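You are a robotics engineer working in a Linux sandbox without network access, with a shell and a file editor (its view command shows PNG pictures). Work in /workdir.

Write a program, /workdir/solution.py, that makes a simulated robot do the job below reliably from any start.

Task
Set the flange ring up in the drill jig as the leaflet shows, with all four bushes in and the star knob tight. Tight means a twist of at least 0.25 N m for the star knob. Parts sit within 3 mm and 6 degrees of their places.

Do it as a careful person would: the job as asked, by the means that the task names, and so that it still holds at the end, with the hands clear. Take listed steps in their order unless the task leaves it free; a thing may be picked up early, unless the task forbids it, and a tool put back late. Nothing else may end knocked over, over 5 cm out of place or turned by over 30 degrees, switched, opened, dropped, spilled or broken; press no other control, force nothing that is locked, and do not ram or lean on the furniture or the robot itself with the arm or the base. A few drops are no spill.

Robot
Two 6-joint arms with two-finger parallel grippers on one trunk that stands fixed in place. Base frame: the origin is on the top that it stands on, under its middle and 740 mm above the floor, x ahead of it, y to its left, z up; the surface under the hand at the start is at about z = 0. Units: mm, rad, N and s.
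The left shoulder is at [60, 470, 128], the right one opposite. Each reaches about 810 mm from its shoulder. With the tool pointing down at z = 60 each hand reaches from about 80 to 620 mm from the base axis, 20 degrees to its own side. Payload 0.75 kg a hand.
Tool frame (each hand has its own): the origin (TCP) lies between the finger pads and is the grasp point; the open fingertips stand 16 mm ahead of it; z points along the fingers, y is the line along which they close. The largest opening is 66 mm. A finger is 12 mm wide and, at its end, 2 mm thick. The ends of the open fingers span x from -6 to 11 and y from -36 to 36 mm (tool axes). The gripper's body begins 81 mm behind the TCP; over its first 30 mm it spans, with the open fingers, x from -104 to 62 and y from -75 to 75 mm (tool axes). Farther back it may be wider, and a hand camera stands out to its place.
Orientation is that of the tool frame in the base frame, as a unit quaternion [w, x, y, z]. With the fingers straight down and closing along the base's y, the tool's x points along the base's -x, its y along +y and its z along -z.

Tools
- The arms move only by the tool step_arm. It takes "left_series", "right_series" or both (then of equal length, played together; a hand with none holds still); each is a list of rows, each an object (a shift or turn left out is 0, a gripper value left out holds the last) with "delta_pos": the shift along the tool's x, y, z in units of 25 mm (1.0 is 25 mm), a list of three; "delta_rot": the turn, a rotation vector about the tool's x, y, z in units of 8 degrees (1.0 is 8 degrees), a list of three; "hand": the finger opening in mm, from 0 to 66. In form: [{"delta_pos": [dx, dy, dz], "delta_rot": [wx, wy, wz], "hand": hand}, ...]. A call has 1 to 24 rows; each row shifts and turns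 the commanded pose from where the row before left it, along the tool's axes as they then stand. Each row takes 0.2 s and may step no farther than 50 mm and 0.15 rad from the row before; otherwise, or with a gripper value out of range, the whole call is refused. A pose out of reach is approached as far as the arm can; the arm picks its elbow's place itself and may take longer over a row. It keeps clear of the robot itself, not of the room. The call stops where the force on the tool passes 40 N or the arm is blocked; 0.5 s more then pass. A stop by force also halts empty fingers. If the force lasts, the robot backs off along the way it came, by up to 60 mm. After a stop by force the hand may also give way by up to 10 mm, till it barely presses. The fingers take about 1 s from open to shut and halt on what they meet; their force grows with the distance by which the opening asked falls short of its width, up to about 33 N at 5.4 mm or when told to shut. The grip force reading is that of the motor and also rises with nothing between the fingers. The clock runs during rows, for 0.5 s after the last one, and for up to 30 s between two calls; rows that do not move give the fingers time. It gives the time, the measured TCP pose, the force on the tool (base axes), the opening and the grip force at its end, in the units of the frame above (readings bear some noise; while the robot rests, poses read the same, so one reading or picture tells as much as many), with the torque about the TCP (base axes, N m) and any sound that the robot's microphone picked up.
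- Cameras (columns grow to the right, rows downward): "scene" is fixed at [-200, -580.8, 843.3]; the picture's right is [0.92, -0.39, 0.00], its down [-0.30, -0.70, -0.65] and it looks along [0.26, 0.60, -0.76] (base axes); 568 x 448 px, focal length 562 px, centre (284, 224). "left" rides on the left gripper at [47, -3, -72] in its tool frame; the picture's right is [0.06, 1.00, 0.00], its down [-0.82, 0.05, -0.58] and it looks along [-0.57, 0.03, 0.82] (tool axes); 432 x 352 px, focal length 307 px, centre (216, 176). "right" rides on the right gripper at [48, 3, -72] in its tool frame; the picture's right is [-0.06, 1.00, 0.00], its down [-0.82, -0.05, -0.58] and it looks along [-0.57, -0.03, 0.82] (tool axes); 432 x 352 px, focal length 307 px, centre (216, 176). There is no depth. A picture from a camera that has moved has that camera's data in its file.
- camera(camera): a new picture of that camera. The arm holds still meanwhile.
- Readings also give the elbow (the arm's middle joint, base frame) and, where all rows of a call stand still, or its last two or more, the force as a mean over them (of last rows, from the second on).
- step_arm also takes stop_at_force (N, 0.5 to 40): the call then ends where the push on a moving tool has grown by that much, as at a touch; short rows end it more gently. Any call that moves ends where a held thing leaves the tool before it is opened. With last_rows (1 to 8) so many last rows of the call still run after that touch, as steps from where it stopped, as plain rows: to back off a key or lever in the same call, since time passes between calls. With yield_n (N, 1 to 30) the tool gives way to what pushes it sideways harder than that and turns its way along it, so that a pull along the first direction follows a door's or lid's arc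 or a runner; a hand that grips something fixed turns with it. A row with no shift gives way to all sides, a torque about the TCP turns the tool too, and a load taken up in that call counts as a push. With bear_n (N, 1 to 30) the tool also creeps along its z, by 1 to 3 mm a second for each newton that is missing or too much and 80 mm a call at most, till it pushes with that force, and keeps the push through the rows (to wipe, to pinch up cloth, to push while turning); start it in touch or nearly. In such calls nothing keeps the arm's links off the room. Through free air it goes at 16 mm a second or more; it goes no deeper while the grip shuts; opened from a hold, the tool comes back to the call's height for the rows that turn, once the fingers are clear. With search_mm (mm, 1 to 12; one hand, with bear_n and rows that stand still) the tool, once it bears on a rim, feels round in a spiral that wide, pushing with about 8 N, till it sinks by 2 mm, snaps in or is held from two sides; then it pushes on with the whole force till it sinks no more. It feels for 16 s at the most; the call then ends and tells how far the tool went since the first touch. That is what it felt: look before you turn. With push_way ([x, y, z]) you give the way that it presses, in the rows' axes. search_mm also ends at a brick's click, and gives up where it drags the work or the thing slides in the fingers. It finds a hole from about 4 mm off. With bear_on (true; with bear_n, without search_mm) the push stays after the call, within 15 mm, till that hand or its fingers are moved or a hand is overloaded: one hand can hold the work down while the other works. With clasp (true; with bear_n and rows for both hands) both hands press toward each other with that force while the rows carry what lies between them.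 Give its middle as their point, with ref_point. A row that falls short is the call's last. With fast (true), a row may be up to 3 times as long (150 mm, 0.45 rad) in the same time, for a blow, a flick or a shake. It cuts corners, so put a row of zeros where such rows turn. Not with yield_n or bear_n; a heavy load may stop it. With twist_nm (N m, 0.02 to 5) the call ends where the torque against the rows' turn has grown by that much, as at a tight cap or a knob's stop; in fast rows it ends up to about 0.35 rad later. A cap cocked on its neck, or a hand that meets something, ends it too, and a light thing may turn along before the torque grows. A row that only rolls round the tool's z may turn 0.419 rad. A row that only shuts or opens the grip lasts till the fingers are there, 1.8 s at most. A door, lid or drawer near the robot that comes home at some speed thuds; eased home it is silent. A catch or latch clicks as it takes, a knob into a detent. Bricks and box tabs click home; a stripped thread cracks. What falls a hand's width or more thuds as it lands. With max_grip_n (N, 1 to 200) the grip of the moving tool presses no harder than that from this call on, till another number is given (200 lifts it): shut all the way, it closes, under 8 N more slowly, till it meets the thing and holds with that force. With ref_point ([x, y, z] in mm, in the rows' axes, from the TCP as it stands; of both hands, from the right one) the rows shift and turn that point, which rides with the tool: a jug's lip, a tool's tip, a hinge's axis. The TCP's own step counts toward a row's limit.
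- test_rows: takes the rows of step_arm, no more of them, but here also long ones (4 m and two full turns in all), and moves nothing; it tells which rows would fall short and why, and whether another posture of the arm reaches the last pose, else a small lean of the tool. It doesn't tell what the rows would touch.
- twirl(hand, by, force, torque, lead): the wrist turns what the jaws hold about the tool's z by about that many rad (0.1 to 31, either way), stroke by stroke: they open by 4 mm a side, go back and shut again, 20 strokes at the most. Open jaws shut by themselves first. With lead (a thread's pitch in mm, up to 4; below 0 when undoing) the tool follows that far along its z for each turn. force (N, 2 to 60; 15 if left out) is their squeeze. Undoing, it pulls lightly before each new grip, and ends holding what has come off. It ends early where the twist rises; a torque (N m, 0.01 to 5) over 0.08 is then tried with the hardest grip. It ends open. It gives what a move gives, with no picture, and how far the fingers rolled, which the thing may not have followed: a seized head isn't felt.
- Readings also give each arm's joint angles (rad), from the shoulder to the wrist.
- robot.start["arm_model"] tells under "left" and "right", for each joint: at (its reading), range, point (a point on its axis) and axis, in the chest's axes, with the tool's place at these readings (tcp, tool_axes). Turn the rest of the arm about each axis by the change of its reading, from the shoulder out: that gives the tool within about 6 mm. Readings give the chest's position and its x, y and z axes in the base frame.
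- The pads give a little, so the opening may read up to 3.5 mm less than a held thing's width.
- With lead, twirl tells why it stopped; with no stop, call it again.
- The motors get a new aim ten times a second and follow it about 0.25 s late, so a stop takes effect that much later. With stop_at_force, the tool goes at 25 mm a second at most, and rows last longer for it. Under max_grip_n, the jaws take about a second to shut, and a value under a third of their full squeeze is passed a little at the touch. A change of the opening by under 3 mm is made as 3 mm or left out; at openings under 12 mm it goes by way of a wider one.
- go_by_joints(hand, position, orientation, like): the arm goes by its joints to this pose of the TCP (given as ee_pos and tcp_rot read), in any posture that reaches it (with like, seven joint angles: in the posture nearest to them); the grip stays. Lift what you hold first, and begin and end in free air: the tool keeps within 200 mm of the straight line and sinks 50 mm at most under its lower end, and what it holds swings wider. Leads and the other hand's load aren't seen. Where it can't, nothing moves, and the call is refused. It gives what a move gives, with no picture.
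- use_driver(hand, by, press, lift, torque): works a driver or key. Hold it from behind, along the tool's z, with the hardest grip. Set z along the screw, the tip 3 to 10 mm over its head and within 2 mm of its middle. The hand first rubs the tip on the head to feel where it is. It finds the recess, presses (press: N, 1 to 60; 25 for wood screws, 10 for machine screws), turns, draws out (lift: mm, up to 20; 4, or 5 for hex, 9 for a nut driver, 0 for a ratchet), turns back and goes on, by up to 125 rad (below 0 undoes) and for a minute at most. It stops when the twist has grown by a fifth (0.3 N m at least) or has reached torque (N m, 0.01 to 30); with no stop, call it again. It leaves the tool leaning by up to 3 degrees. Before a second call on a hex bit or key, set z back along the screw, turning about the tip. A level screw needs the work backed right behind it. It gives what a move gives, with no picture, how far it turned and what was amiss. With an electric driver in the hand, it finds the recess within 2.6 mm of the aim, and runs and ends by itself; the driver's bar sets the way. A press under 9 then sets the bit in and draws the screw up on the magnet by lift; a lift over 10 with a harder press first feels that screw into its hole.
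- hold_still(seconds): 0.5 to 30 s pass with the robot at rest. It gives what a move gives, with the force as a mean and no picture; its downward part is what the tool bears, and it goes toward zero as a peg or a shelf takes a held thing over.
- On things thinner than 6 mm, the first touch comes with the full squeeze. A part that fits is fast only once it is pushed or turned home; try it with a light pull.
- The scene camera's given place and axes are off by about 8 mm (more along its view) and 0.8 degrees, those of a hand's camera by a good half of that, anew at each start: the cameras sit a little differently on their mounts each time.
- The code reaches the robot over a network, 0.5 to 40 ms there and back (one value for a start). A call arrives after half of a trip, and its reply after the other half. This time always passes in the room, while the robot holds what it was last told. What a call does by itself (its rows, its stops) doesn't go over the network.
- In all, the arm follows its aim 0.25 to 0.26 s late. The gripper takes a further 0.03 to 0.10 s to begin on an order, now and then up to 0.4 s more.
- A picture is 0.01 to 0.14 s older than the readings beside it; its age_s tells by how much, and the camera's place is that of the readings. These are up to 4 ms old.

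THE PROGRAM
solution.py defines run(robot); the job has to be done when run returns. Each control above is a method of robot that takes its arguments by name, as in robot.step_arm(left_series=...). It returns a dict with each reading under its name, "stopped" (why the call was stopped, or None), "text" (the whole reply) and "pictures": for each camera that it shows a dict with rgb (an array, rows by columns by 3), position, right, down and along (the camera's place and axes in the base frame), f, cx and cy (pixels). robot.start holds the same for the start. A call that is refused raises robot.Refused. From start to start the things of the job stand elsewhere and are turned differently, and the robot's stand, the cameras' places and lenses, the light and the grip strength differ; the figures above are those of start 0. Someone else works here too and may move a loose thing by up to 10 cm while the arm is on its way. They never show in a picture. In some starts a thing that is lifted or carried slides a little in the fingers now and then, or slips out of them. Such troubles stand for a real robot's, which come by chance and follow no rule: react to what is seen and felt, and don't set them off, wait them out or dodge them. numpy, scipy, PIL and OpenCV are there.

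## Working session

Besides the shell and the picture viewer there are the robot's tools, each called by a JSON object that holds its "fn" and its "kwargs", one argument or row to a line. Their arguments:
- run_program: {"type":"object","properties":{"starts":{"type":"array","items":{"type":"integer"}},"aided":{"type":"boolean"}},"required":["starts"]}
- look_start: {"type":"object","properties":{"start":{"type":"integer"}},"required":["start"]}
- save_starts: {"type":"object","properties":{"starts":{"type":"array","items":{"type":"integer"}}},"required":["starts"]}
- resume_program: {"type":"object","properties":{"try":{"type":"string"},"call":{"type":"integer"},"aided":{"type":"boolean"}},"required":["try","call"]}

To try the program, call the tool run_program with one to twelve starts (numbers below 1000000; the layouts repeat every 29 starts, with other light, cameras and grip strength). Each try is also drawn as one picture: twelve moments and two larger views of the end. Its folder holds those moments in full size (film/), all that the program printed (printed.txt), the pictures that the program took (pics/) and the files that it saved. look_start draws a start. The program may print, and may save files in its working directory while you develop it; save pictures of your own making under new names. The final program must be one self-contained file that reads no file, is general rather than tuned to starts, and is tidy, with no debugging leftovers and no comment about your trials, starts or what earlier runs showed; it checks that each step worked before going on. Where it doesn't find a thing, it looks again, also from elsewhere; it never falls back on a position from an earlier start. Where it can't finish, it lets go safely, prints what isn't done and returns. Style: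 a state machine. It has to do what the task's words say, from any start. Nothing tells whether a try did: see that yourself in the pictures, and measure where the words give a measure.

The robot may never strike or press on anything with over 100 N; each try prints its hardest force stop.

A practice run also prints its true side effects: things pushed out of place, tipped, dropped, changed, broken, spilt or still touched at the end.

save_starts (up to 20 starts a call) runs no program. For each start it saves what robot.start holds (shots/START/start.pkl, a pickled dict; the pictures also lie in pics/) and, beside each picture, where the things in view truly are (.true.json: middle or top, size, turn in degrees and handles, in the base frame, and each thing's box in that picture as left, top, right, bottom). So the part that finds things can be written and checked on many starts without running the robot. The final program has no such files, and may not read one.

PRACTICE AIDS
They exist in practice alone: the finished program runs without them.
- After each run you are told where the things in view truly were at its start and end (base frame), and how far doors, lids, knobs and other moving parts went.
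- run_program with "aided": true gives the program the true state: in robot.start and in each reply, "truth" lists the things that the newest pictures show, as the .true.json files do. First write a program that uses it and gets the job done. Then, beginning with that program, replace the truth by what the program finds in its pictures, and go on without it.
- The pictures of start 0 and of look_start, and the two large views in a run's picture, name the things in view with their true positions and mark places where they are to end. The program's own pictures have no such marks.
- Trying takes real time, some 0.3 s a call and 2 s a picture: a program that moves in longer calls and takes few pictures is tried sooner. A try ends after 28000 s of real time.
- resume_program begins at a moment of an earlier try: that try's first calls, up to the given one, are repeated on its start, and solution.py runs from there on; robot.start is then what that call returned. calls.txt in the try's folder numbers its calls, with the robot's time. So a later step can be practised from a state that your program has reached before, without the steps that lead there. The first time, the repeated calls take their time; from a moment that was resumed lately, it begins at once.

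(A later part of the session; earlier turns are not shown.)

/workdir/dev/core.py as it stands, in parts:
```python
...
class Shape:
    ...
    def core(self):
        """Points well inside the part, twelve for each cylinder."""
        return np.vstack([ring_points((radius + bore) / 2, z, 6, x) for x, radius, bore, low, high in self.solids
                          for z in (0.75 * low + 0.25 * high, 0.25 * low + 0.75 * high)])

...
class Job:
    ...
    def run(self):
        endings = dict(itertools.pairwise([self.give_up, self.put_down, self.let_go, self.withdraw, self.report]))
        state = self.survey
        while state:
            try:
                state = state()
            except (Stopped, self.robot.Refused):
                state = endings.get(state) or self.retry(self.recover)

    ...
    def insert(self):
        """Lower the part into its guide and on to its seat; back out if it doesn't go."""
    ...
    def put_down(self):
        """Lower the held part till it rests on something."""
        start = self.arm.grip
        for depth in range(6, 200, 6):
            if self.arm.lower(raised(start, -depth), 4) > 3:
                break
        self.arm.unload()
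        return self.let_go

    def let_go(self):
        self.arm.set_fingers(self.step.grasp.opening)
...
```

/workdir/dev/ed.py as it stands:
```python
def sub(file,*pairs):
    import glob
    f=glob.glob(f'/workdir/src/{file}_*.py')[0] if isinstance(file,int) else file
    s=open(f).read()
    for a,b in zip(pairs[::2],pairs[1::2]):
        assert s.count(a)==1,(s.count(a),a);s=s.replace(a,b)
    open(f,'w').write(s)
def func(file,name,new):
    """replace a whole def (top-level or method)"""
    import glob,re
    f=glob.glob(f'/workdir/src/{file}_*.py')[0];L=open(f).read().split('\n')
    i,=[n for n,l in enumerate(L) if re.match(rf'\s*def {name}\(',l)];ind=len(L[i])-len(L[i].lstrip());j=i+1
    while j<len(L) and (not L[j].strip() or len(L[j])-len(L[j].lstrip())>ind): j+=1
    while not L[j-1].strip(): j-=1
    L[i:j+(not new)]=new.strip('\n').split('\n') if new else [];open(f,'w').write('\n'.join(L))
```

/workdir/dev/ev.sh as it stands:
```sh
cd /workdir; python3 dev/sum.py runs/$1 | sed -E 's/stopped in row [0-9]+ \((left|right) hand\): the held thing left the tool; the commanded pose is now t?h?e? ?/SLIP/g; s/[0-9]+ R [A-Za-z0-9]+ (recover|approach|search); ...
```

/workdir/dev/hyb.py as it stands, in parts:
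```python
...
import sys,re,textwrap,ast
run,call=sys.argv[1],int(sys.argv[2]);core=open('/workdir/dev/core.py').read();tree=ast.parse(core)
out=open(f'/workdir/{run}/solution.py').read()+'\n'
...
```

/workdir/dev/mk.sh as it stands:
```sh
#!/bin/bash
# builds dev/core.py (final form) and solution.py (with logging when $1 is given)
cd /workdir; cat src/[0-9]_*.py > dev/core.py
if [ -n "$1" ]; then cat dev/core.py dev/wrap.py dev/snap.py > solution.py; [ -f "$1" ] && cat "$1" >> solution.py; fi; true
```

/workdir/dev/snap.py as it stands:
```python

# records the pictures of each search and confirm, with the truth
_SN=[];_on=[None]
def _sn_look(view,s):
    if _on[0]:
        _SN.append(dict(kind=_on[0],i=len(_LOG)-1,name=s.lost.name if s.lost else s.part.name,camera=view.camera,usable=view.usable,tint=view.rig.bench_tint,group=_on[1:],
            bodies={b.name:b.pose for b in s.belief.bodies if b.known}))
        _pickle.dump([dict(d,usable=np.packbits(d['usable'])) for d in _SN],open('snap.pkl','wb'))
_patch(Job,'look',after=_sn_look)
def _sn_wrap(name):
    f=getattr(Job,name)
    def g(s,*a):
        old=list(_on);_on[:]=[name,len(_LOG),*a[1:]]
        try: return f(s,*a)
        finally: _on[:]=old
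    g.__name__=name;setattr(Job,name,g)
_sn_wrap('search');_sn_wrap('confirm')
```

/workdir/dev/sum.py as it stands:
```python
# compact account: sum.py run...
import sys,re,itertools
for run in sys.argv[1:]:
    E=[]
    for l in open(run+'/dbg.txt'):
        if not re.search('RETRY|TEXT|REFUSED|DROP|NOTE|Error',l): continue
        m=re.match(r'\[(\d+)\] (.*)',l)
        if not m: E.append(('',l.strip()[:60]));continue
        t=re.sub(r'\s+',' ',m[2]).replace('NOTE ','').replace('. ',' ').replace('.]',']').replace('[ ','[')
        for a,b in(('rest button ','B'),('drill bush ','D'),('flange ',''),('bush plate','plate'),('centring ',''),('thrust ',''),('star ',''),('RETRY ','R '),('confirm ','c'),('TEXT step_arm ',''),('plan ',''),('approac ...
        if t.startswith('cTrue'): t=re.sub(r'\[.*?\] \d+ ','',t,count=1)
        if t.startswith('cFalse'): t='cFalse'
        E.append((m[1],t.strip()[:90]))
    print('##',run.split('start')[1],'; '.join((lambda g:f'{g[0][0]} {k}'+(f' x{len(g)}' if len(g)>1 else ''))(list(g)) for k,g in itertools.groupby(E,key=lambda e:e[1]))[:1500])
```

{"fn": "run_program", "kwargs": {
  "starts": [3019,3029,3041,3061,3033,3037,3039,3043,26,27,28,30],
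  "aided": true
}}

```text
start 3019: the program ran to its end; ended at 1895 s after 1035 calls; force stops 0; side effects: none; picture: runs/031_start3019/film.png
truly, at the start (base frame, mm): jig base middle [155.0, 47.0, 47.0], turned -90.0 degrees; rest button middle [-17.0, 225.0, 17.0], turned -65.0 degrees; rest button middle [3.0, 182.0, 17.0], turned -65.0 degrees; rest button middle [24.0, 139.0, 17.0], turned -65.0 degrees; centring boss middle [154.0, 233.0, 25.0], turned -67.0 degrees; flange ring middle [280.0, 228.0, 8.0], turned -91.0 degrees; bush plate middle [263.0, -162.0, 14.0], turned -60.0 degrees; drill bush middle [18.0, -107.0, 18.0], turned -97.0 degrees; drill bush middle [12.0, -154.0, 18.0], turned -97.0 degrees; drill bush middle [7.0, -202.0, 18.0], turned -97.0 degrees; drill bush middle [1.0, -250.0, 18.0], turned -97.0 degrees; thrust collar middle [269.0, -29.0, 6.0], turned -112.0 degrees; star knob middle [138.0, -191.0, 14.0], turned -114.0 degrees; leaflet middle [494.0, 144.0, 133.0], turned -88.0 degrees; bush stand middle [9.0, -178.0, 8.0], turned -97.0 degrees
truly, at the end (base frame, mm): jig base middle [155.0, 47.0, 47.0], turned -90.0 degrees; flange ring middle [155.0, 60.0, 36.0], turned -138.0 degrees; bush plate middle [155.0, 44.0, 58.0], turned -90.0 degrees; drill bush middle [126.0, 32.0, 57.0], turned 62.0 degrees; drill bush middle [126.0, 89.0, 57.0], turned 72.0 degrees; drill bush middle [183.0, 89.0, 57.0], turned 40.0 degrees; drill bush middle [183.0, 32.0, 57.0], turned -59.0 degrees; thrust collar middle [155.0, 60.0, 78.0], turned -68.0 degrees; star knob middle [155.0, 60.0, 98.0], turned 132.0 degrees; leaflet middle [494.0, 144.0, 133.0], turned -88.0 degrees; bush stand middle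 [10.0, -179.0, 8.0], turned -97.0 degrees; button stand middle [4.0, 184.0, 8.0], turned -65.0 degrees
The flange ring is set up and the star knob is tight.
calls 1036 pics 235 real 2436

start 3029: the program ran to its end; ended at 1760 s after 1018 calls; force stops 0; side effects: none; picture: runs/031_start3029/film.png
truly, at the start (base frame, mm): jig base middle [145.0, 3.0, 47.0], turned 90.0 degrees; rest button middle [206.0, -257.0, 17.0], turned 70.0 degrees; rest button middle [222.0, -212.0, 17.0], turned 70.0 degrees; rest button middle [238.0, -167.0, 17.0], turned 70.0 degrees; centring boss middle [43.0, -143.0, 25.0], turned 65.0 degrees; flange ring middle [35.0, -297.0, 8.0], turned 105.0 degrees; bush plate middle [21.0, 189.0, 14.0], turned 108.0 degrees; drill bush middle [225.0, 195.0, 18.0], turned 90.0 degrees; drill bush middle [225.0, 243.0, 18.0], turned 90.0 degrees; drill bush middle [226.0, 291.0, 18.0], turned 90.0 degrees; drill bush middle [226.0, 339.0, 18.0], turned 90.0 degrees; thrust collar middle [293.0, 109.0, 6.0], turned 101.0 degrees; star knob middle [91.0, 339.0, 14.0], turned 55.0 degrees; bush stand middle [225.0, 267.0, 8.0], turned 90.0 degrees; button stand middle [222.0, -212.0, 8.0], turned 70.0 degrees
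truly, at the end (base frame, mm): jig base middle [139.0, 3.0, 47.0], turned 91.0 degrees; rest button middle [161.0, -46.0, 17.0], turned 67.0 degrees; flange ring middle [140.0, -10.0, 36.0], turned 93.0 degrees; bush plate middle [140.0, 6.0, 58.0], turned 91.0 degrees; drill bush middle [111.0, 18.0, 57.0], turned 112.0 degrees; drill bush middle [112.0, -39.0, 57.0], turned -16.0 degrees; drill bush middle [168.0, -38.0, 57.0], turned 58.0 degrees; drill bush middle [168.0, 19.0, 57.0], turned -4.0 degrees; thrust collar middle [140.0, -9.0, 78.0], turned 73.0 degrees; star knob middle [140.0, -10.0, 98.0], turned -132.0 degrees; bush stand middle [225.0, 269.0, 8.0], turned 89.0 degrees; button stand middle [221.0, -214.0, 8.0], turned 70.0 degrees
The flange ring is set up and the star knob is tight.
calls 1019 pics 230 real 2247

start 3041: the program ran to its end; ended at 1839 s after 1039 calls; force stops 0; side effects: none; picture: runs/031_start3041/film.png
truly, at the start (base frame, mm): jig base middle [155.0, 47.0, 47.0], turned -90.0 degrees; rest button middle [53.0, 257.0, 17.0], turned -123.0 degrees; rest button middle [26.0, 217.0, 17.0], turned -123.0 degrees; rest button middle [0.0, 176.0, 17.0], turned -123.0 degrees; centring boss middle [304.0, 220.0, 25.0], turned -75.0 degrees; flange ring middle [231.0, 378.0, 8.0], turned -115.0 degrees; bush plate middle [256.0, -146.0, 14.0], turned -67.0 degrees; drill bush middle [37.0, -88.0, 18.0], turned -106.0 degrees; drill bush middle [23.0, -134.0, 18.0], turned -106.0 degrees; drill bush middle [10.0, -180.0, 18.0], turned -106.0 degrees; drill bush middle [-4.0, -226.0, 18.0], turned -106.0 degrees; thrust collar middle [115.0, -176.0, 6.0], turned -73.0 degrees; star knob middle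 [112.0, -281.0, 14.0], turned -122.0 degrees; leaflet middle [493.0, -19.0, 133.0], turned -94.0 degrees; bush stand middle [17.0, -157.0, 8.0], turned -106.0 degrees
truly, at the end (base frame, mm): jig base middle [153.0, 49.0, 47.0], turned -90.0 degrees; flange ring middle [152.0, 62.0, 36.0], turned -175.0 degrees; bush plate middle [153.0, 46.0, 58.0], turned -90.0 degrees; drill bush middle [125.0, 33.0, 57.0], turned -19.0 degrees; drill bush middle [125.0, 90.0, 57.0], turned 149.0 degrees; drill bush middle [181.0, 90.0, 57.0], turned 136.0 degrees; drill bush middle [182.0, 34.0, 57.0], turned -87.0 degrees; thrust collar middle [153.0, 62.0, 78.0], turned -68.0 degrees; star knob middle [153.0, 62.0, 98.0], turned 162.0 degrees; button stand middle [27.0, 218.0, 8.0], turned -123.0 degrees; bush stand middle [17.0, -157.0, 8.0], turned -107.0 degrees
The flange ring is set up and the star knob is tight.
calls 1040 pics 237 real 2502

start 3061: the program ran to its end; ended at 1613 s after 930 calls; force stops 0; side effects: none; picture: runs/031_start3061/film.png
truly, at the start (base frame, mm): jig base middle [155.0, -53.0, 47.0], turned -90.0 degrees; rest button middle [107.0, 173.0, 17.0], turned -76.0 degrees; rest button middle [119.0, 126.0, 17.0], turned -76.0 degrees; rest button middle [131.0, 80.0, 17.0], turned -76.0 degrees; centring boss middle [273.0, 35.0, 25.0], turned -127.0 degrees; flange ring middle [275.0, 251.0, 8.0], turned -55.0 degrees; bush plate middle [246.0, -266.0, 14.0], turned -100.0 degrees; drill bush middle [-5.0, -175.0, 18.0], turned -91.0 degrees; drill bush middle [-6.0, -223.0, 18.0], turned -91.0 degrees; drill bush middle [-7.0, -271.0, 18.0], turned -91.0 degrees; drill bush middle [-7.0, -319.0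, 18.0], turned -91.0 degrees; thrust collar middle [84.0, -220.0, 6.0], turned -50.0 degrees; star knob middle [116.0, -303.0, 14.0], turned -62.0 degrees; leaflet middle [445.0, -173.0, 133.0], turned -92.0 degrees; bush stand middle [-6.0, -247.0, 8.0], turned -91.0 degrees
truly, at the end (base frame, mm): jig base middle [155.0, -53.0, 47.0], turned -90.0 degrees; centring boss middle [155.0, -40.0, 41.0], turned -137.0 degrees; flange ring middle [155.0, -40.0, 36.0], turned -83.0 degrees; bush plate middle [155.0, -56.0, 58.0], turned -90.0 degrees; drill bush middle [127.0, -68.0, 57.0], turned -134.0 degrees; drill bush middle [127.0, -11.0, 57.0], turned -102.0 degrees; drill bush middle [184.0, -68.0, 57.0], turned -82.0 degrees; thrust collar middle [155.0, -40.0, 78.0], turned -51.0 degrees; star knob middle [155.0, -40.0, 98.0], turned 91.0 degrees; leaflet middle [445.0, -173.0, 133.0], turned -92.0 degrees; button stand middle [118.0, 128.0, 8.0], turned -76.0 degrees; bush stand middle [-4.0, -251.0, 8.0], turned -91.0 degrees
The flange ring is set up and the star knob is tight.
calls 931 pics 217 real 2107

start 3033: the program ran to its end; ended at 1638 s after 925 calls; force stops 0; side effects: none; picture: runs/031_start3033/film.png
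truly, at the start (base frame, mm): jig base middle [145.0, -47.0, 47.0], turned 90.0 degrees; rest button middle [297.0, -214.0, 17.0], turned 107.0 degrees; rest button middle [283.0, -168.0, 17.0], turned 107.0 degrees; rest button middle [269.0, -122.0, 17.0], turned 107.0 degrees; centring boss middle [22.0, -121.0, 25.0], turned 56.0 degrees; flange ring middle [5.0, -256.0, 8.0], turned 105.0 degrees; bush plate middle [45.0, 150.0, 14.0], turned 79.0 degrees; drill bush middle [312.0, 97.0, 18.0], turned 115.0 degrees; drill bush middle [292.0, 141.0, 18.0], turned 115.0 degrees; drill bush middle [271.0, 184.0, 18.0], turned 115.0 degrees; drill bush middle [250.0, 227.0, 18.0], turned 115.0 degrees; thrust collar middle [167.0, 150.0, 6.0], turned 96.0 degrees; star knob middle [112.0, 310.0, 14.0], turned 73.0 degrees; bush stand middle [281.0, 162.0, 8.0], turned 115.0 degrees; button stand middle [283.0, -168.0, 8.0], turned 107.0 degrees
truly, at the end (base frame, mm): jig base middle [144.0, -49.0, 47.0], turned 89.0 degrees; rest button middle [165.0, -26.0, 17.0], turned -79.0 degrees; flange ring middle [144.0, -62.0, 36.0], turned 93.0 degrees; bush plate middle [144.0, -47.0, 58.0], turned 90.0 degrees; drill bush middle [116.0, -34.0, 57.0], turned 156.0 degrees; drill bush middle [116.0, -91.0, 57.0], turned -170.0 degrees; drill bush middle [172.0, -91.0, 57.0], turned -60.0 degrees; drill bush middle [173.0, -35.0, 57.0], turned 40.0 degrees; thrust collar middle [144.0, -62.0, 78.0], turned 77.0 degrees; star knob middle [144.0, -62.0, 98.0], turned -141.0 degrees; button stand middle [282.0, -169.0, 8.0], turned 107.0 degrees; bush stand middle [281.0, 164.0, 8.0], turned 115.0 degrees
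The flange ring is set up and the star knob is tight.
calls 926 pics 210 real 2089

start 3037: the program ran to its end; ended at 1665 s after 939 calls; force stops 0; side effects: none; picture: runs/031_start3037/film.png
truly, at the start (base frame, mm): jig base middle [145.0, -47.0, 47.0], turned 90.0 degrees; rest button middle [263.0, -289.0, 17.0], turned 82.0 degrees; rest button middle [270.0, -241.0, 17.0], turned 82.0 degrees; rest button middle [276.0, -194.0, 17.0], turned 82.0 degrees; centring boss middle [164.0, -242.0, 25.0], turned 103.0 degrees; flange ring middle [23.0, -262.0, 8.0], turned 77.0 degrees; bush plate middle [17.0, 186.0, 14.0], turned 111.0 degrees; drill bush middle [323.0, 55.0, 18.0], turned 107.0 degrees; drill bush middle [309.0, 101.0, 18.0], turned 107.0 degrees; drill bush middle [295.0, 147.0, 18.0], turned 107.0 degrees; drill bush middle [282.0, 192.0, 18.0], turned 107.0 degrees; thrust collar middle [216.0, 150.0, 6.0], turned 69.0 degrees; star knob middle [169.0, 246.0, 14.0], turned 95.0 degrees; bush stand middle [302.0, 124.0, 8.0], turned 107.0 degrees; button stand middle [270.0, -241.0, 8.0], turned 82.0 degrees
truly, at the end (base frame, mm): jig base middle [145.0, -47.0, 47.0], turned 90.0 degrees; rest button middle [166.0, -96.0, 17.0], turned -11.0 degrees; flange ring middle [145.0, -60.0, 36.0], turned 67.0 degrees; bush plate middle [145.0, -44.0, 58.0], turned 91.0 degrees; drill bush middle [117.0, -32.0, 57.0], turned -167.0 degrees; drill bush middle [118.0, -88.0, 57.0], turned -145.0 degrees; drill bush middle [174.0, -88.0, 57.0], turned -88.0 degrees; drill bush middle [174.0, -31.0, 57.0], turned 109.0 degrees; thrust collar middle [145.0, -60.0, 78.0], turned 44.0 degrees; star knob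 middle [145.0, -60.0, 98.0], turned -141.0 degrees; button stand middle [270.0, -241.0, 8.0], turned 82.0 degrees; bush stand middle [304.0, 121.0, 8.0], turned 106.0 degrees
The flange ring is set up and the star knob is tight.
calls 940 pics 210 real 2193

start 3039: the program ran to its end; ended at 1441 s after 845 calls; force stops 0; side effects: none; picture: runs/031_start3039/film.png
truly, at the start (base frame, mm): jig base middle [145.0, 53.0, 47.0], turned 90.0 degrees; rest button middle [307.0, -164.0, 17.0], turned 121.0 degrees; rest button middle [282.0, -122.0, 17.0], turned 121.0 degrees; rest button middle [258.0, -81.0, 17.0], turned 121.0 degrees; centring boss middle [151.0, -137.0, 25.0], turned 107.0 degrees; flange ring middle [131.0, -263.0, 8.0], turned 100.0 degrees; bush plate middle [46.0, 303.0, 14.0], turned 99.0 degrees; drill bush middle [266.0, 115.0, 18.0], turned 83.0 degrees; drill bush middle [272.0, 162.0, 18.0], turned 83.0 degrees; drill bush middle [277.0, 210.0, 18.0], turned 83.0 degrees; drill bush middle [283.0, 258.0, 18.0], turned 83.0 degrees; thrust collar middle [183.0, 216.0, 6.0], turned 58.0 degrees; star knob middle [233.0, 374.0, 14.0], turned 61.0 degrees; bush stand middle [275.0, 186.0, 8.0], turned 83.0 degrees; button stand middle [282.0, -122.0, 8.0], turned 121.0 degrees
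truly, at the end (base frame, mm): jig base middle [146.0, 56.0, 47.0], turned 90.0 degrees; flange ring middle [146.0, 42.0, 36.0], turned 114.0 degrees; bush plate middle [146.0, 58.0, 58.0], turned 91.0 degrees; drill bush middle [118.0, 70.0, 57.0], turned -145.0 degrees; drill bush middle [118.0, 14.0, 57.0], turned 30.0 degrees; drill bush middle [175.0, 14.0, 57.0], turned 68.0 degrees; drill bush middle [174.0, 71.0, 57.0], turned -6.0 degrees; thrust collar middle [145.0, 43.0, 78.0], turned 28.0 degrees; star knob middle [146.0, 43.0, 98.0], turned 171.0 degrees; bush stand middle [275.0, 186.0, 8.0], turned 84.0 degrees; button stand middle [282.0, -123.0, 8.0], turned 121.0 degrees
The flange ring is set up and the star knob is tight.
calls 846 pics 190 real 1943

start 3043: the program ran to its end; ended at 2053 s after 1137 calls; force stops 0; side effects: none; picture: runs/031_start3043/film.png
truly, at the start (base frame, mm): jig base middle [145.0, -47.0, 47.0], turned 90.0 degrees; rest button middle [201.0, -335.0, 17.0], turned 55.0 degrees; rest button middle [229.0, -296.0, 17.0], turned 55.0 degrees; rest button middle [256.0, -256.0, 17.0], turned 55.0 degrees; centring boss middle [6.0, -132.0, 25.0], turned 81.0 degrees; flange ring middle [17.0, -283.0, 8.0], turned 54.0 degrees; bush plate middle [29.0, 190.0, 14.0], turned 109.0 degrees; drill bush middle [278.0, 100.0, 18.0], turned 73.0 degrees; drill bush middle [292.0, 146.0, 18.0], turned 73.0 degrees; drill bush middle [306.0, 192.0, 18.0], turned 73.0 degrees; drill bush middle [319.0, 238.0, 18.0], turned 73.0 degrees; thrust collar middle [174.0, 111.0, 6.0], turned 61.0 degrees; bush stand middle [299.0, 169.0, 8.0], turned 73.0 degrees; button stand middle [229.0, -296.0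, 8.0], turned 55.0 degrees
truly, at the end (base frame, mm): jig base middle [145.0, -47.0, 47.0], turned 90.0 degrees; flange ring middle [145.0, -60.0, 36.0], turned 43.0 degrees; bush plate middle [145.0, -44.0, 58.0], turned 91.0 degrees; drill bush middle [118.0, -89.0, 57.0], turned 179.0 degrees; drill bush middle [174.0, -88.0, 57.0], turned -11.0 degrees; drill bush middle [174.0, -31.0, 57.0], turned 47.0 degrees; thrust collar middle [145.0, -60.0, 78.0], turned 40.0 degrees; star knob middle [145.0, -60.0, 98.0], turned -127.0 degrees; button stand middle [228.0, -296.0, 8.0], turned 55.0 degrees; bush stand middle [297.0, 171.0, 8.0], turned 74.0 degrees
The flange ring is set up and the star knob is tight.
calls 1138 pics 263 real 2622

start 26: the program ran to its end; ended at 836 s after 492 calls; force stops 0; side effects: none; picture: runs/031_start26/film.png
truly, at the start (base frame, mm): jig base middle [155.0, 47.0, 47.0], turned -90.0 degrees; rest button middle [28.0, 260.0, 17.0], turned -78.0 degrees; rest button middle [38.0, 213.0, 17.0], turned -78.0 degrees; rest button middle [48.0, 166.0, 17.0], turned -78.0 degrees; centring boss middle [147.0, 205.0, 25.0], turned -72.0 degrees; flange ring middle [276.0, 376.0, 8.0], turned -77.0 degrees; bush plate middle [259.0, -196.0, 14.0], turned -95.0 degrees; drill bush middle [66.0, -127.0, 18.0], turned -125.0 degrees; drill bush middle [39.0, -166.0, 18.0], turned -125.0 degrees; drill bush middle [12.0, -206.0, 18.0], turned -125.0 degrees; drill bush middle [-16.0, -245.0, 18.0], turned -125.0 degrees; thrust collar middle [135.0, -186.0, 6.0], turned -80.0 degrees; star knob middle [143.0, -271.0, 14.0], turned -96.0 degrees
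truly, at the end (base frame, mm): jig base middle [155.0, 48.0, 47.0], turned -90.0 degrees; flange ring middle [156.0, 61.0, 36.0], turned -139.0 degrees; bush plate middle [155.0, 45.0, 58.0], turned -90.0 degrees; drill bush middle [127.0, 32.0, 57.0], turned -164.0 degrees; drill bush middle [127.0, 89.0, 57.0], turned 119.0 degrees; drill bush middle [184.0, 89.0, 57.0], turned 36.0 degrees; drill bush middle [184.0, 32.0, 57.0], turned -90.0 degrees; thrust collar middle [155.0, 61.0, 78.0], turned -68.0 degrees; star knob middle [155.0, 61.0, 98.0], turned 60.0 degrees; button stand middle [38.0, 213.0, 8.0], turned -78.0 degrees; bush stand middle [26.0, -187.0, 8.0], turned -125.0 degrees; leaflet middle [482.0, 28.0, 133.0], turned -86.0 degrees
The flange ring is set up and the star knob is tight.
calls 493 pics 109 real 1205

start 27: the program ran to its end; ended at 904 s after 531 calls; force stops 0; side effects: none; picture: runs/031_start27/film.png
truly, at the start (base frame, mm): jig base middle [145.0, -47.0, 47.0], turned 90.0 degrees; rest button middle [201.0, -335.0, 17.0], turned 55.0 degrees; rest button middle [229.0, -296.0, 17.0], turned 55.0 degrees; rest button middle [256.0, -256.0, 17.0], turned 55.0 degrees; centring boss middle [6.0, -132.0, 25.0], turned 81.0 degrees; flange ring middle [17.0, -283.0, 8.0], turned 54.0 degrees; bush plate middle [29.0, 190.0, 14.0], turned 109.0 degrees; drill bush middle [278.0, 100.0, 18.0], turned 73.0 degrees; drill bush middle [292.0, 146.0, 18.0], turned 73.0 degrees; drill bush middle [306.0, 192.0, 18.0], turned 73.0 degrees; drill bush middle [319.0, 238.0, 18.0], turned 73.0 degrees; thrust collar middle [174.0, 111.0, 6.0], turned 61.0 degrees; star knob middle [203.0, 305.0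, 14.0], turned 107.0 degrees; bush stand middle [299.0, 169.0, 8.0], turned 73.0 degrees; button stand middle [229.0, -296.0, 8.0], turned 55.0 degrees
truly, at the end (base frame, mm): jig base middle [145.0, -47.0, 47.0], turned 90.0 degrees; rest button middle [166.0, -23.0, 17.0], turned -122.0 degrees; flange ring middle [145.0, -60.0, 36.0], turned 45.0 degrees; bush plate middle [145.0, -44.0, 58.0], turned 90.0 degrees; drill bush middle [117.0, -32.0, 57.0], turned 94.0 degrees; drill bush middle [117.0, -88.0, 57.0], turned -166.0 degrees; drill bush middle [174.0, -89.0, 57.0], turned -58.0 degrees; drill bush middle [173.0, -32.0, 57.0], turned 80.0 degrees; thrust collar middle [145.0, -60.0, 78.0], turned 44.0 degrees; star knob middle [145.0, -60.0, 98.0], turned -140.0 degrees; button stand middle [229.0, -296.0, 8.0], turned 55.0 degrees; bush stand middle [298.0, 170.0, 8.0], turned 73.0 degrees
The flange ring is set up and the star knob is tight.
calls 532 pics 117 real 1293

start 28: the program ran to its end; ended at 838 s after 500 calls; force stops 0; side effects: none; picture: runs/031_start28/film.png
truly, at the start (base frame, mm): jig base middle [145.0, -47.0, 47.0], turned 90.0 degrees; rest button middle [284.0, -237.0, 17.0], turned 75.0 degrees; centring boss middle [133.0, -204.0, 25.0], turned 98.0 degrees; flange ring middle [11.0, -274.0, 8.0], turned 87.0 degrees; bush plate middle [29.0, 210.0, 14.0], turned 120.0 degrees; drill bush middle [264.0, 134.0, 18.0], turned 99.0 degrees; drill bush middle [256.0, 182.0, 18.0], turned 99.0 degrees; drill bush middle [249.0, 229.0, 18.0], turned 99.0 degrees; drill bush middle [241.0, 277.0, 18.0], turned 99.0 degrees; thrust collar middle [258.0, 41.0, 6.0], turned 59.0 degrees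; star knob middle [160.0, 232.0, 14.0], turned 111.0 degrees; bush stand middle [253.0, 206.0, 8.0], turned 99.0 degrees; button stand middle [296.0, -191.0, 8.0], turned 75.0 degrees
truly, at the end (base frame, mm): jig base middle [145.0, -47.0, 47.0], turned 90.0 degrees; bush plate middle [145.0, -44.0, 58.0], turned 90.0 degrees; drill bush middle [117.0, -32.0, 57.0], turned 102.0 degrees; drill bush middle [116.0, -89.0, 57.0], turned -164.0 degrees; drill bush middle [173.0, -89.0, 57.0], turned -71.0 degrees; drill bush middle [173.0, -33.0, 57.0], turned 16.0 degrees; thrust collar middle [145.0, -60.0, 78.0], turned 9.0 degrees; star knob middle [145.0, -60.0, 98.0], turned -105.0 degrees; bush stand middle [253.0, 206.0, 8.0], turned 99.0 degrees; button stand middle [295.0, -190.0, 8.0], turned 74.0 degrees
The flange ring is set up and the star knob is tight.
calls 501 pics 113 real 1140

start 30: the program ran to its end; ended at 838 s after 500 calls; force stops 0; side effects: none; picture: runs/031_start30/film.png
truly, at the start (base frame, mm): jig base middle [145.0, 53.0, 47.0], turned 90.0 degrees; rest button middle [278.0, -193.0, 17.0], turned 87.0 degrees; rest button middle [281.0, -145.0, 17.0], turned 87.0 degrees; rest button middle [284.0, -97.0, 17.0], turned 87.0 degrees; centring boss middle [144.0, -168.0, 25.0], turned 83.0 degrees; flange ring middle [7.0, -277.0, 8.0], turned 82.0 degrees; bush plate middle [34.0, 289.0, 14.0], turned 84.0 degrees; drill bush middle [291.0, 103.0, 18.0], turned 95.0 degrees; drill bush middle [287.0, 151.0, 18.0], turned 95.0 degrees; drill bush middle [282.0, 199.0, 18.0], turned 95.0 degrees; drill bush middle [278.0, 247.0, 18.0], turned 95.0 degrees; thrust collar middle [141.0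, 200.0, 6.0], turned 95.0 degrees; star knob middle [227.0, 396.0, 14.0], turned 123.0 degrees; bush stand middle [285.0, 175.0, 8.0], turned 95.0 degrees; button stand middle [281.0, -145.0, 8.0], turned 87.0 degrees
truly, at the end (base frame, mm): jig base middle [145.0, 55.0, 47.0], turned 89.0 degrees; flange ring middle [146.0, 42.0, 36.0], turned 71.0 degrees; bush plate middle [146.0, 58.0, 58.0], turned 90.0 degrees; drill bush middle [118.0, 70.0, 57.0], turned 104.0 degrees; drill bush middle [117.0, 13.0, 57.0], turned 16.0 degrees; drill bush middle [174.0, 13.0, 57.0], turned 69.0 degrees; drill bush middle [174.0, 70.0, 57.0], turned 18.0 degrees; thrust collar middle [145.0, 42.0, 78.0], turned 80.0 degrees; star knob middle [145.0, 42.0, 98.0], turned -140.0 degrees; bush stand middle [284.0, 175.0, 8.0], turned 95.0 degrees; button stand middle [281.0, -145.0, 8.0], turned 87.0 degrees
The flange ring is set up and the star knob is tight.
calls 501 pics 115 real 1163
```

```bash
cd /workdir; for s in 26 27 28 30; do dev/ev.sh 031_start$s; done; for d in runs/031_*; do echo -n "$d: "; grep -E "  roll " $d/dbg.txt | awk '{printf "%s ", $4}' | cut -c1-220; echo; done
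```

```text
## 26 
## 27 143 cTrue boss [-53 -130 1] 1
## 28 125 R boss plan
## 30 108 coax 3.00; 110 coaxed 0.94; 133 cTrue boss [119 -78 1] 0
runs/031_start26: 0.09 0.02 0.07 0.06 0.09 0.01 0.04 0.09 0.05 0.06 0.06 0.06 0.06 0.04 0.10 0.05 0.06 0.05 0.05 0.19 0.19 0.22 0.31 0.42 0.38 0.51 

runs/031_start27: 0.06 0.06 0.07 0.05 0.08 0.04 0.00 0.06 0.05 0.07 0.08 0.08 0.04 0.07 0.04 0.04 0.05 0.01 0.07 0.05 0.08 0.31 0.37 0.43 0.53 

runs/031_start28: 0.04 0.03 0.05 0.07 0.07 0.08 0.04 0.05 0.06 0.07 0.05 0.04 0.03 0.06 0.02 0.06 0.08 0.06 0.05 0.01 0.06 0.34 0.44 0.49 

runs/031_start30: 0.08 0.03 0.08 0.03 0.05 0.05 0.05 0.05 0.02 0.06 0.07 0.00 0.09 0.06 0.07 0.04 0.08 0.07 0.05 0.01 0.08 0.28 0.37 0.44 0.51 

runs/031_start3019: 0.07 0.06 0.07 0.06 0.04 0.12 0.04 0.05 0.09 0.04 0.09 0.06 0.05 0.05 0.03 0.29 0.35 0.45 0.55 

runs/031_start3029: 0.07 0.05 0.04 0.05 0.06 0.03 0.02 0.04 0.06 0.04 0.05 0.04 0.05 0.07 0.06 0.07 0.02 0.11 0.06 0.30 0.37 0.40 0.48 

runs/031_start3033: 0.06 0.06 0.07 0.05 0.03 0.09 0.04 0.06 0.05 0.07 0.03 0.06 0.03 0.02 0.04 0.04 0.03 0.03 0.05 0.07 0.06 0.27 0.35 0.39 0.45 0.56 

runs/031_start3037: 0.08 0.09 0.04 0.03 0.07 0.06 0.06 0.10 0.08 0.04 0.03 0.03 0.02 0.07 0.04 0.10 0.06 0.10 0.10 0.05 0.07 0.28 0.37 0.42 0.46 0.57 

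runs/031_start3039: 0.05 0.05 0.07 0.06 0.05 0.00 0.08 0.04 0.06 0.06 0.04 0.03 0.07 0.06 0.03 0.03 0.04 0.04 0.07 0.06 0.06 0.25 0.35 0.46 0.53 

runs/031_start3041: 0.06 0.06 0.06 0.08 0.04 0.05 0.06 0.06 0.07 0.07 0.05 0.09 0.04 0.08 0.04 0.26 0.31 0.40 0.48 

runs/031_start3043: 0.02 0.00 0.05 0.01 0.07 0.04 0.10 0.03 0.03 0.06 0.05 0.06 0.05 0.02 0.06 0.08 0.06 0.05 0.06 0.04 0.05 0.34 0.39 0.48 

runs/031_start3061: 0.08 0.05 0.07 0.03 0.03 0.04 0.05 0.08 0.06 0.02 0.06 0.01 0.06 0.05 0.04 0.07 0.01 0.00 0.05 0.27 0.36 0.45 0.49 
```

View /workdir/runs/031_start30/film.png

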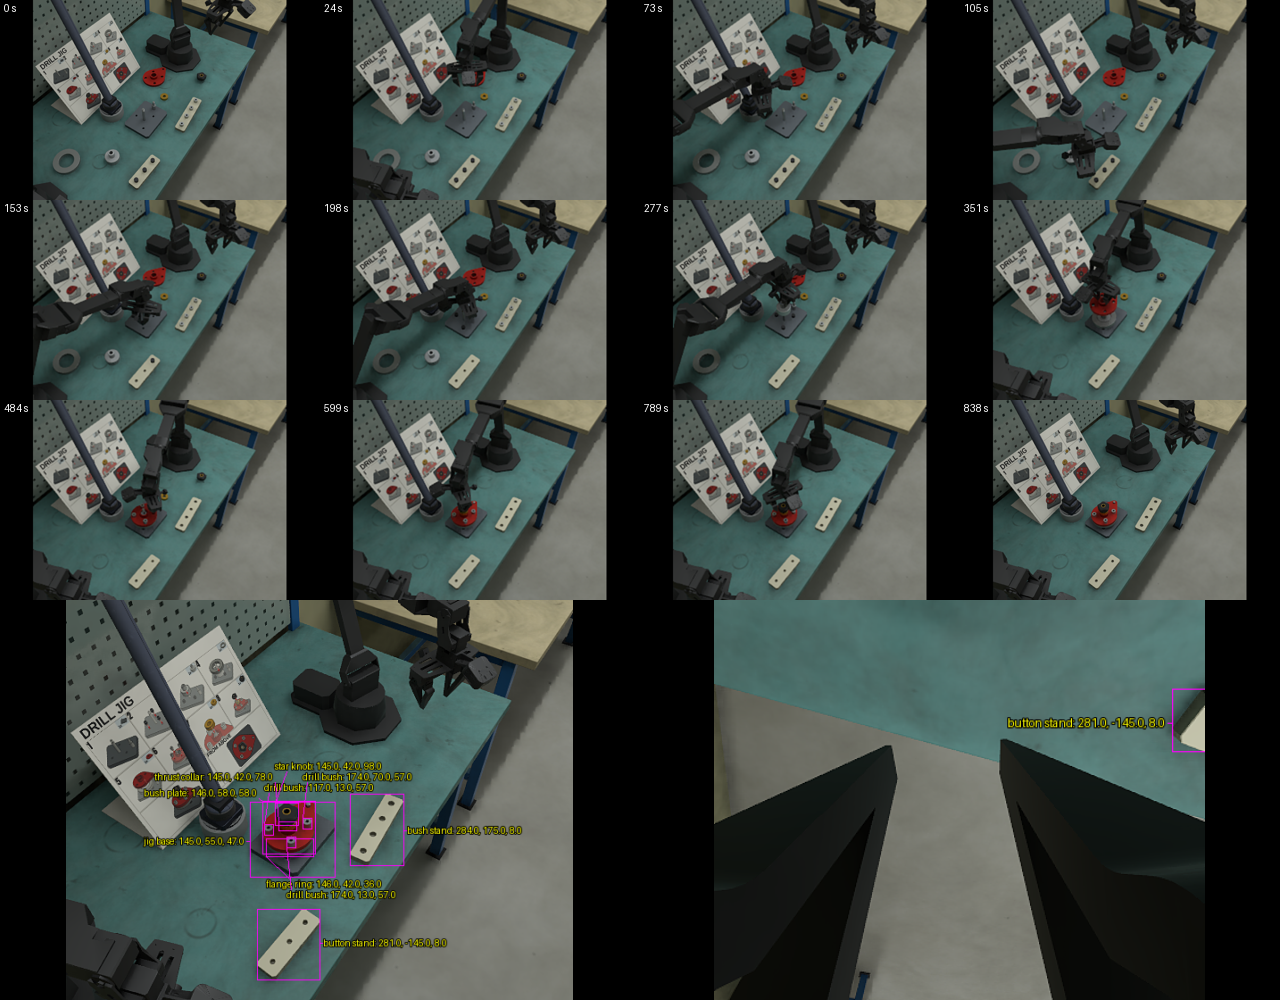

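```bash
cd /workdir && export OMP_NUM_THREADS=1; cp -r src tmp/src031; cat > tmp/e.py <<'EOF'
import sys;sys.path.insert(0,'/workdir/dev')
from ed import *
sub(5,'self.put_down, self.let_go, self.withdraw','self.put_down, self.open_hand, self.withdraw',
'''        return self.let_go

    def let_go(self):''','''        return self.open_hand

    def open_hand(self):''',
'except (Stopped, self.robot.Refused):','except (Stopped, self.robot.Refused, np.linalg.LinAlgError):')
EOF
python3 tmp/e.py; dev/mk.sh; python3 - <<'EOF'
import ast,re,collections
s=open('/workdir/dev/core.py').read();t=ast.parse(s)
words=collections.Counter(re.findall(r'[A-Za-z_]\w*',s))
for n in ast.walk(t):
    if isinstance(n,(ast.FunctionDef,ast.ClassDef)) and words[n.name]<2: print('unused def',n.name)
    if isinstance(n,ast.Name) and isinstance(n.ctx,ast.Store) and words[n.id]<2: print('unused name',n.id,n.lineno)
    if isinstance(n,ast.alias) and words[n.asname or n.name]<2: print('unused import',n.name)
loads={n.attr for n in ast.walk(t) if isinstance(n,ast.Attribute) and isinstance(n.ctx,ast.Load)}
print('attrs never read',{n.attr for n in ast.walk(t) if isinstance(n,ast.Attribute) and isinstance(n.ctx,ast.Store)}-loads)
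for f in ast.walk(t):
    if isinstance(f,ast.FunctionDef):
        L={n.id for n in ast.walk(f) if isinstance(n,ast.Name) and isinstance(n.ctx,ast.Load)}
        S={n.id for n in ast.walk(f) if isinstance(n,ast.Name) and isinstance(n.ctx,ast.Store)}|{a.arg for a in f.args.args}
        if S-L-{'_','self'}: print(f.name,S-L-{'_','self'})
for i,l in enumerate(s.split('\n'),1):
    if len(l)>120: print(i,len(l),l.strip()[:130])
EOF
grep -n "print(\|open(\|truth\|set_fingers(.*=" dev/core.py; grep -n "#" dev/core.py | grep -v "# ----" | cut -c1-170
```

```text
attrs never read set()
975 127 floors = {round(max(column[distance_to(self.others(body), column) < 0.5, 2], default=0) / 2) * 2 for column in columns}
983 121 """Of the pose near one of the guesses that suits all pictures best: merit, pose and length of edges in sight."""
1506 122 """Pictures round the lost body's last place, from the lookouts, and of places where it may have shown in part."""
1528 122 """Follow the part as it shifts in the fingers. The smaller it is, the less its outline tells of a slight tilt."""
1601 133 spots = [min((level_pose(x, y, part.shape.depth(tilt), yaw) @ make_pose(rotation=rot_y(-tilt)) for x, y in places), key=cost)
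1699 125 for match in itertools.islice(self.belief.sightings(view, body), int(100 / body.shape.radius) + 1)]
1757 123 self.belief.place(part, arm.rig, inverse(arm.grip) @ part.pose, slack_for(part, 1, 0.7, part.shape.radius / 25, 2))
738:    """An arm with its camera, and the errors that lie between its readings and the truth."""
1916:        print("Not done: " + ", ".join(missing) if missing else "The flange ring is set up and the star knob is tight.")
121:        self.period = period                      # turn after which it looks the same; 0 if round
122:        self.tilts = np.array(tilts_deg) * DEG    # in which it may come to lie after a fall
211:PEG_RADIUS, PEG_TILTS = 10, (0, 40, 70, 90, 125, 180)      # of buttons and bushes
383:WORK_X, WORK_Y = (-130, 450), (-520, 520)      # the part of the bench that the hands can serve
384:FREE_STRIP = (-70, 345)                        # beyond these x the leaflet's stand may rise from the bench
542:    EDGE_NOISE = 0.7      # pixels, for each 4 pixels of edge
547:        self.shift = np.zeros(6)      # twist from the guess, in standard deviations
549:        self.weights = np.zeros(0)    # of the edge points in sight
550:        self.share = 0.0              # of the sure edges that are in sight
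551:        self.support = 0.0            # of those that are met
552:        self.quality = 0.0            # how well the edges are met
553:        self.all_round = 0.0          # the same for the direction of edges that is met worst
702:FINGERTIPS = make_pose((2.8, 0, 17))           # the grip frame, in the tool frame
734:CAMERA_DOUBT = np.diag(spread(0.8, 0.8, 0.5, 0.5) ** 2)      # between pictures from different sides
789:        self.score = 0.0      # of the fit by which it was found on the bench
1025:UNFIT = 100.0                 # the awkwardness of a hand pose that won't do
1029:# The trunk, which leans back, its foot, and the arms' pedestals: from x, to x, y to either side, radius, top.
1092:    LEVERS = np.array([450, 450, 400, 200, 200, 60])      # rough travel of the fingertips per radian
1094:    HAND_MOMENT = np.array([0, 0, 115, 0])                # the hand's weight times its lever from the wrist
1100:        self.aim = read_tool(robot.start, self.side)      # the commanded tool pose
1102:        self.load = np.zeros(4)                           # a carried weight's moment in the tool frame, and itself
1104:        self.shunned = []                                 # hand poses at which something went wrong
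1326:    width: float              # between the shut fingers
1327:    pinch: float              # height in the part at which the fingers press
1328:    depth: float              # how far the fingertips go past that
1330:    offset: float = 0.0       # of the fingertips from the part's axis
1331:    let_go: float = 0.0       # height over the seat at which the fingers run out of room
1332:    spins: tuple = (0,)       # turns of the hand about its own axis, in degrees
1333:    aside: float = 0.0        # shift of the fingers along their width
1334:    play: float = 4.0         # by how much the shut fingers may fall short of the width
1356:    carrier: Body             # None for the bench
1357:    seat: np.ndarray          # in the carrier's frame
1358:    entry: float = 0.0        # height over the seat at which the part meets its guide
1387:KNOB_TORQUE = 0.48            # as read in N m, with the wrist's own friction
1388:PEDESTAL_SWEEP = 128          # how far from a shoulder a part has to be to rise freely
1424:        self.hold = None              # the planned grip frame, in the part's frame
1425:        self.turn = 0.0               # of the part about its axis, from the seat's own heading
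```

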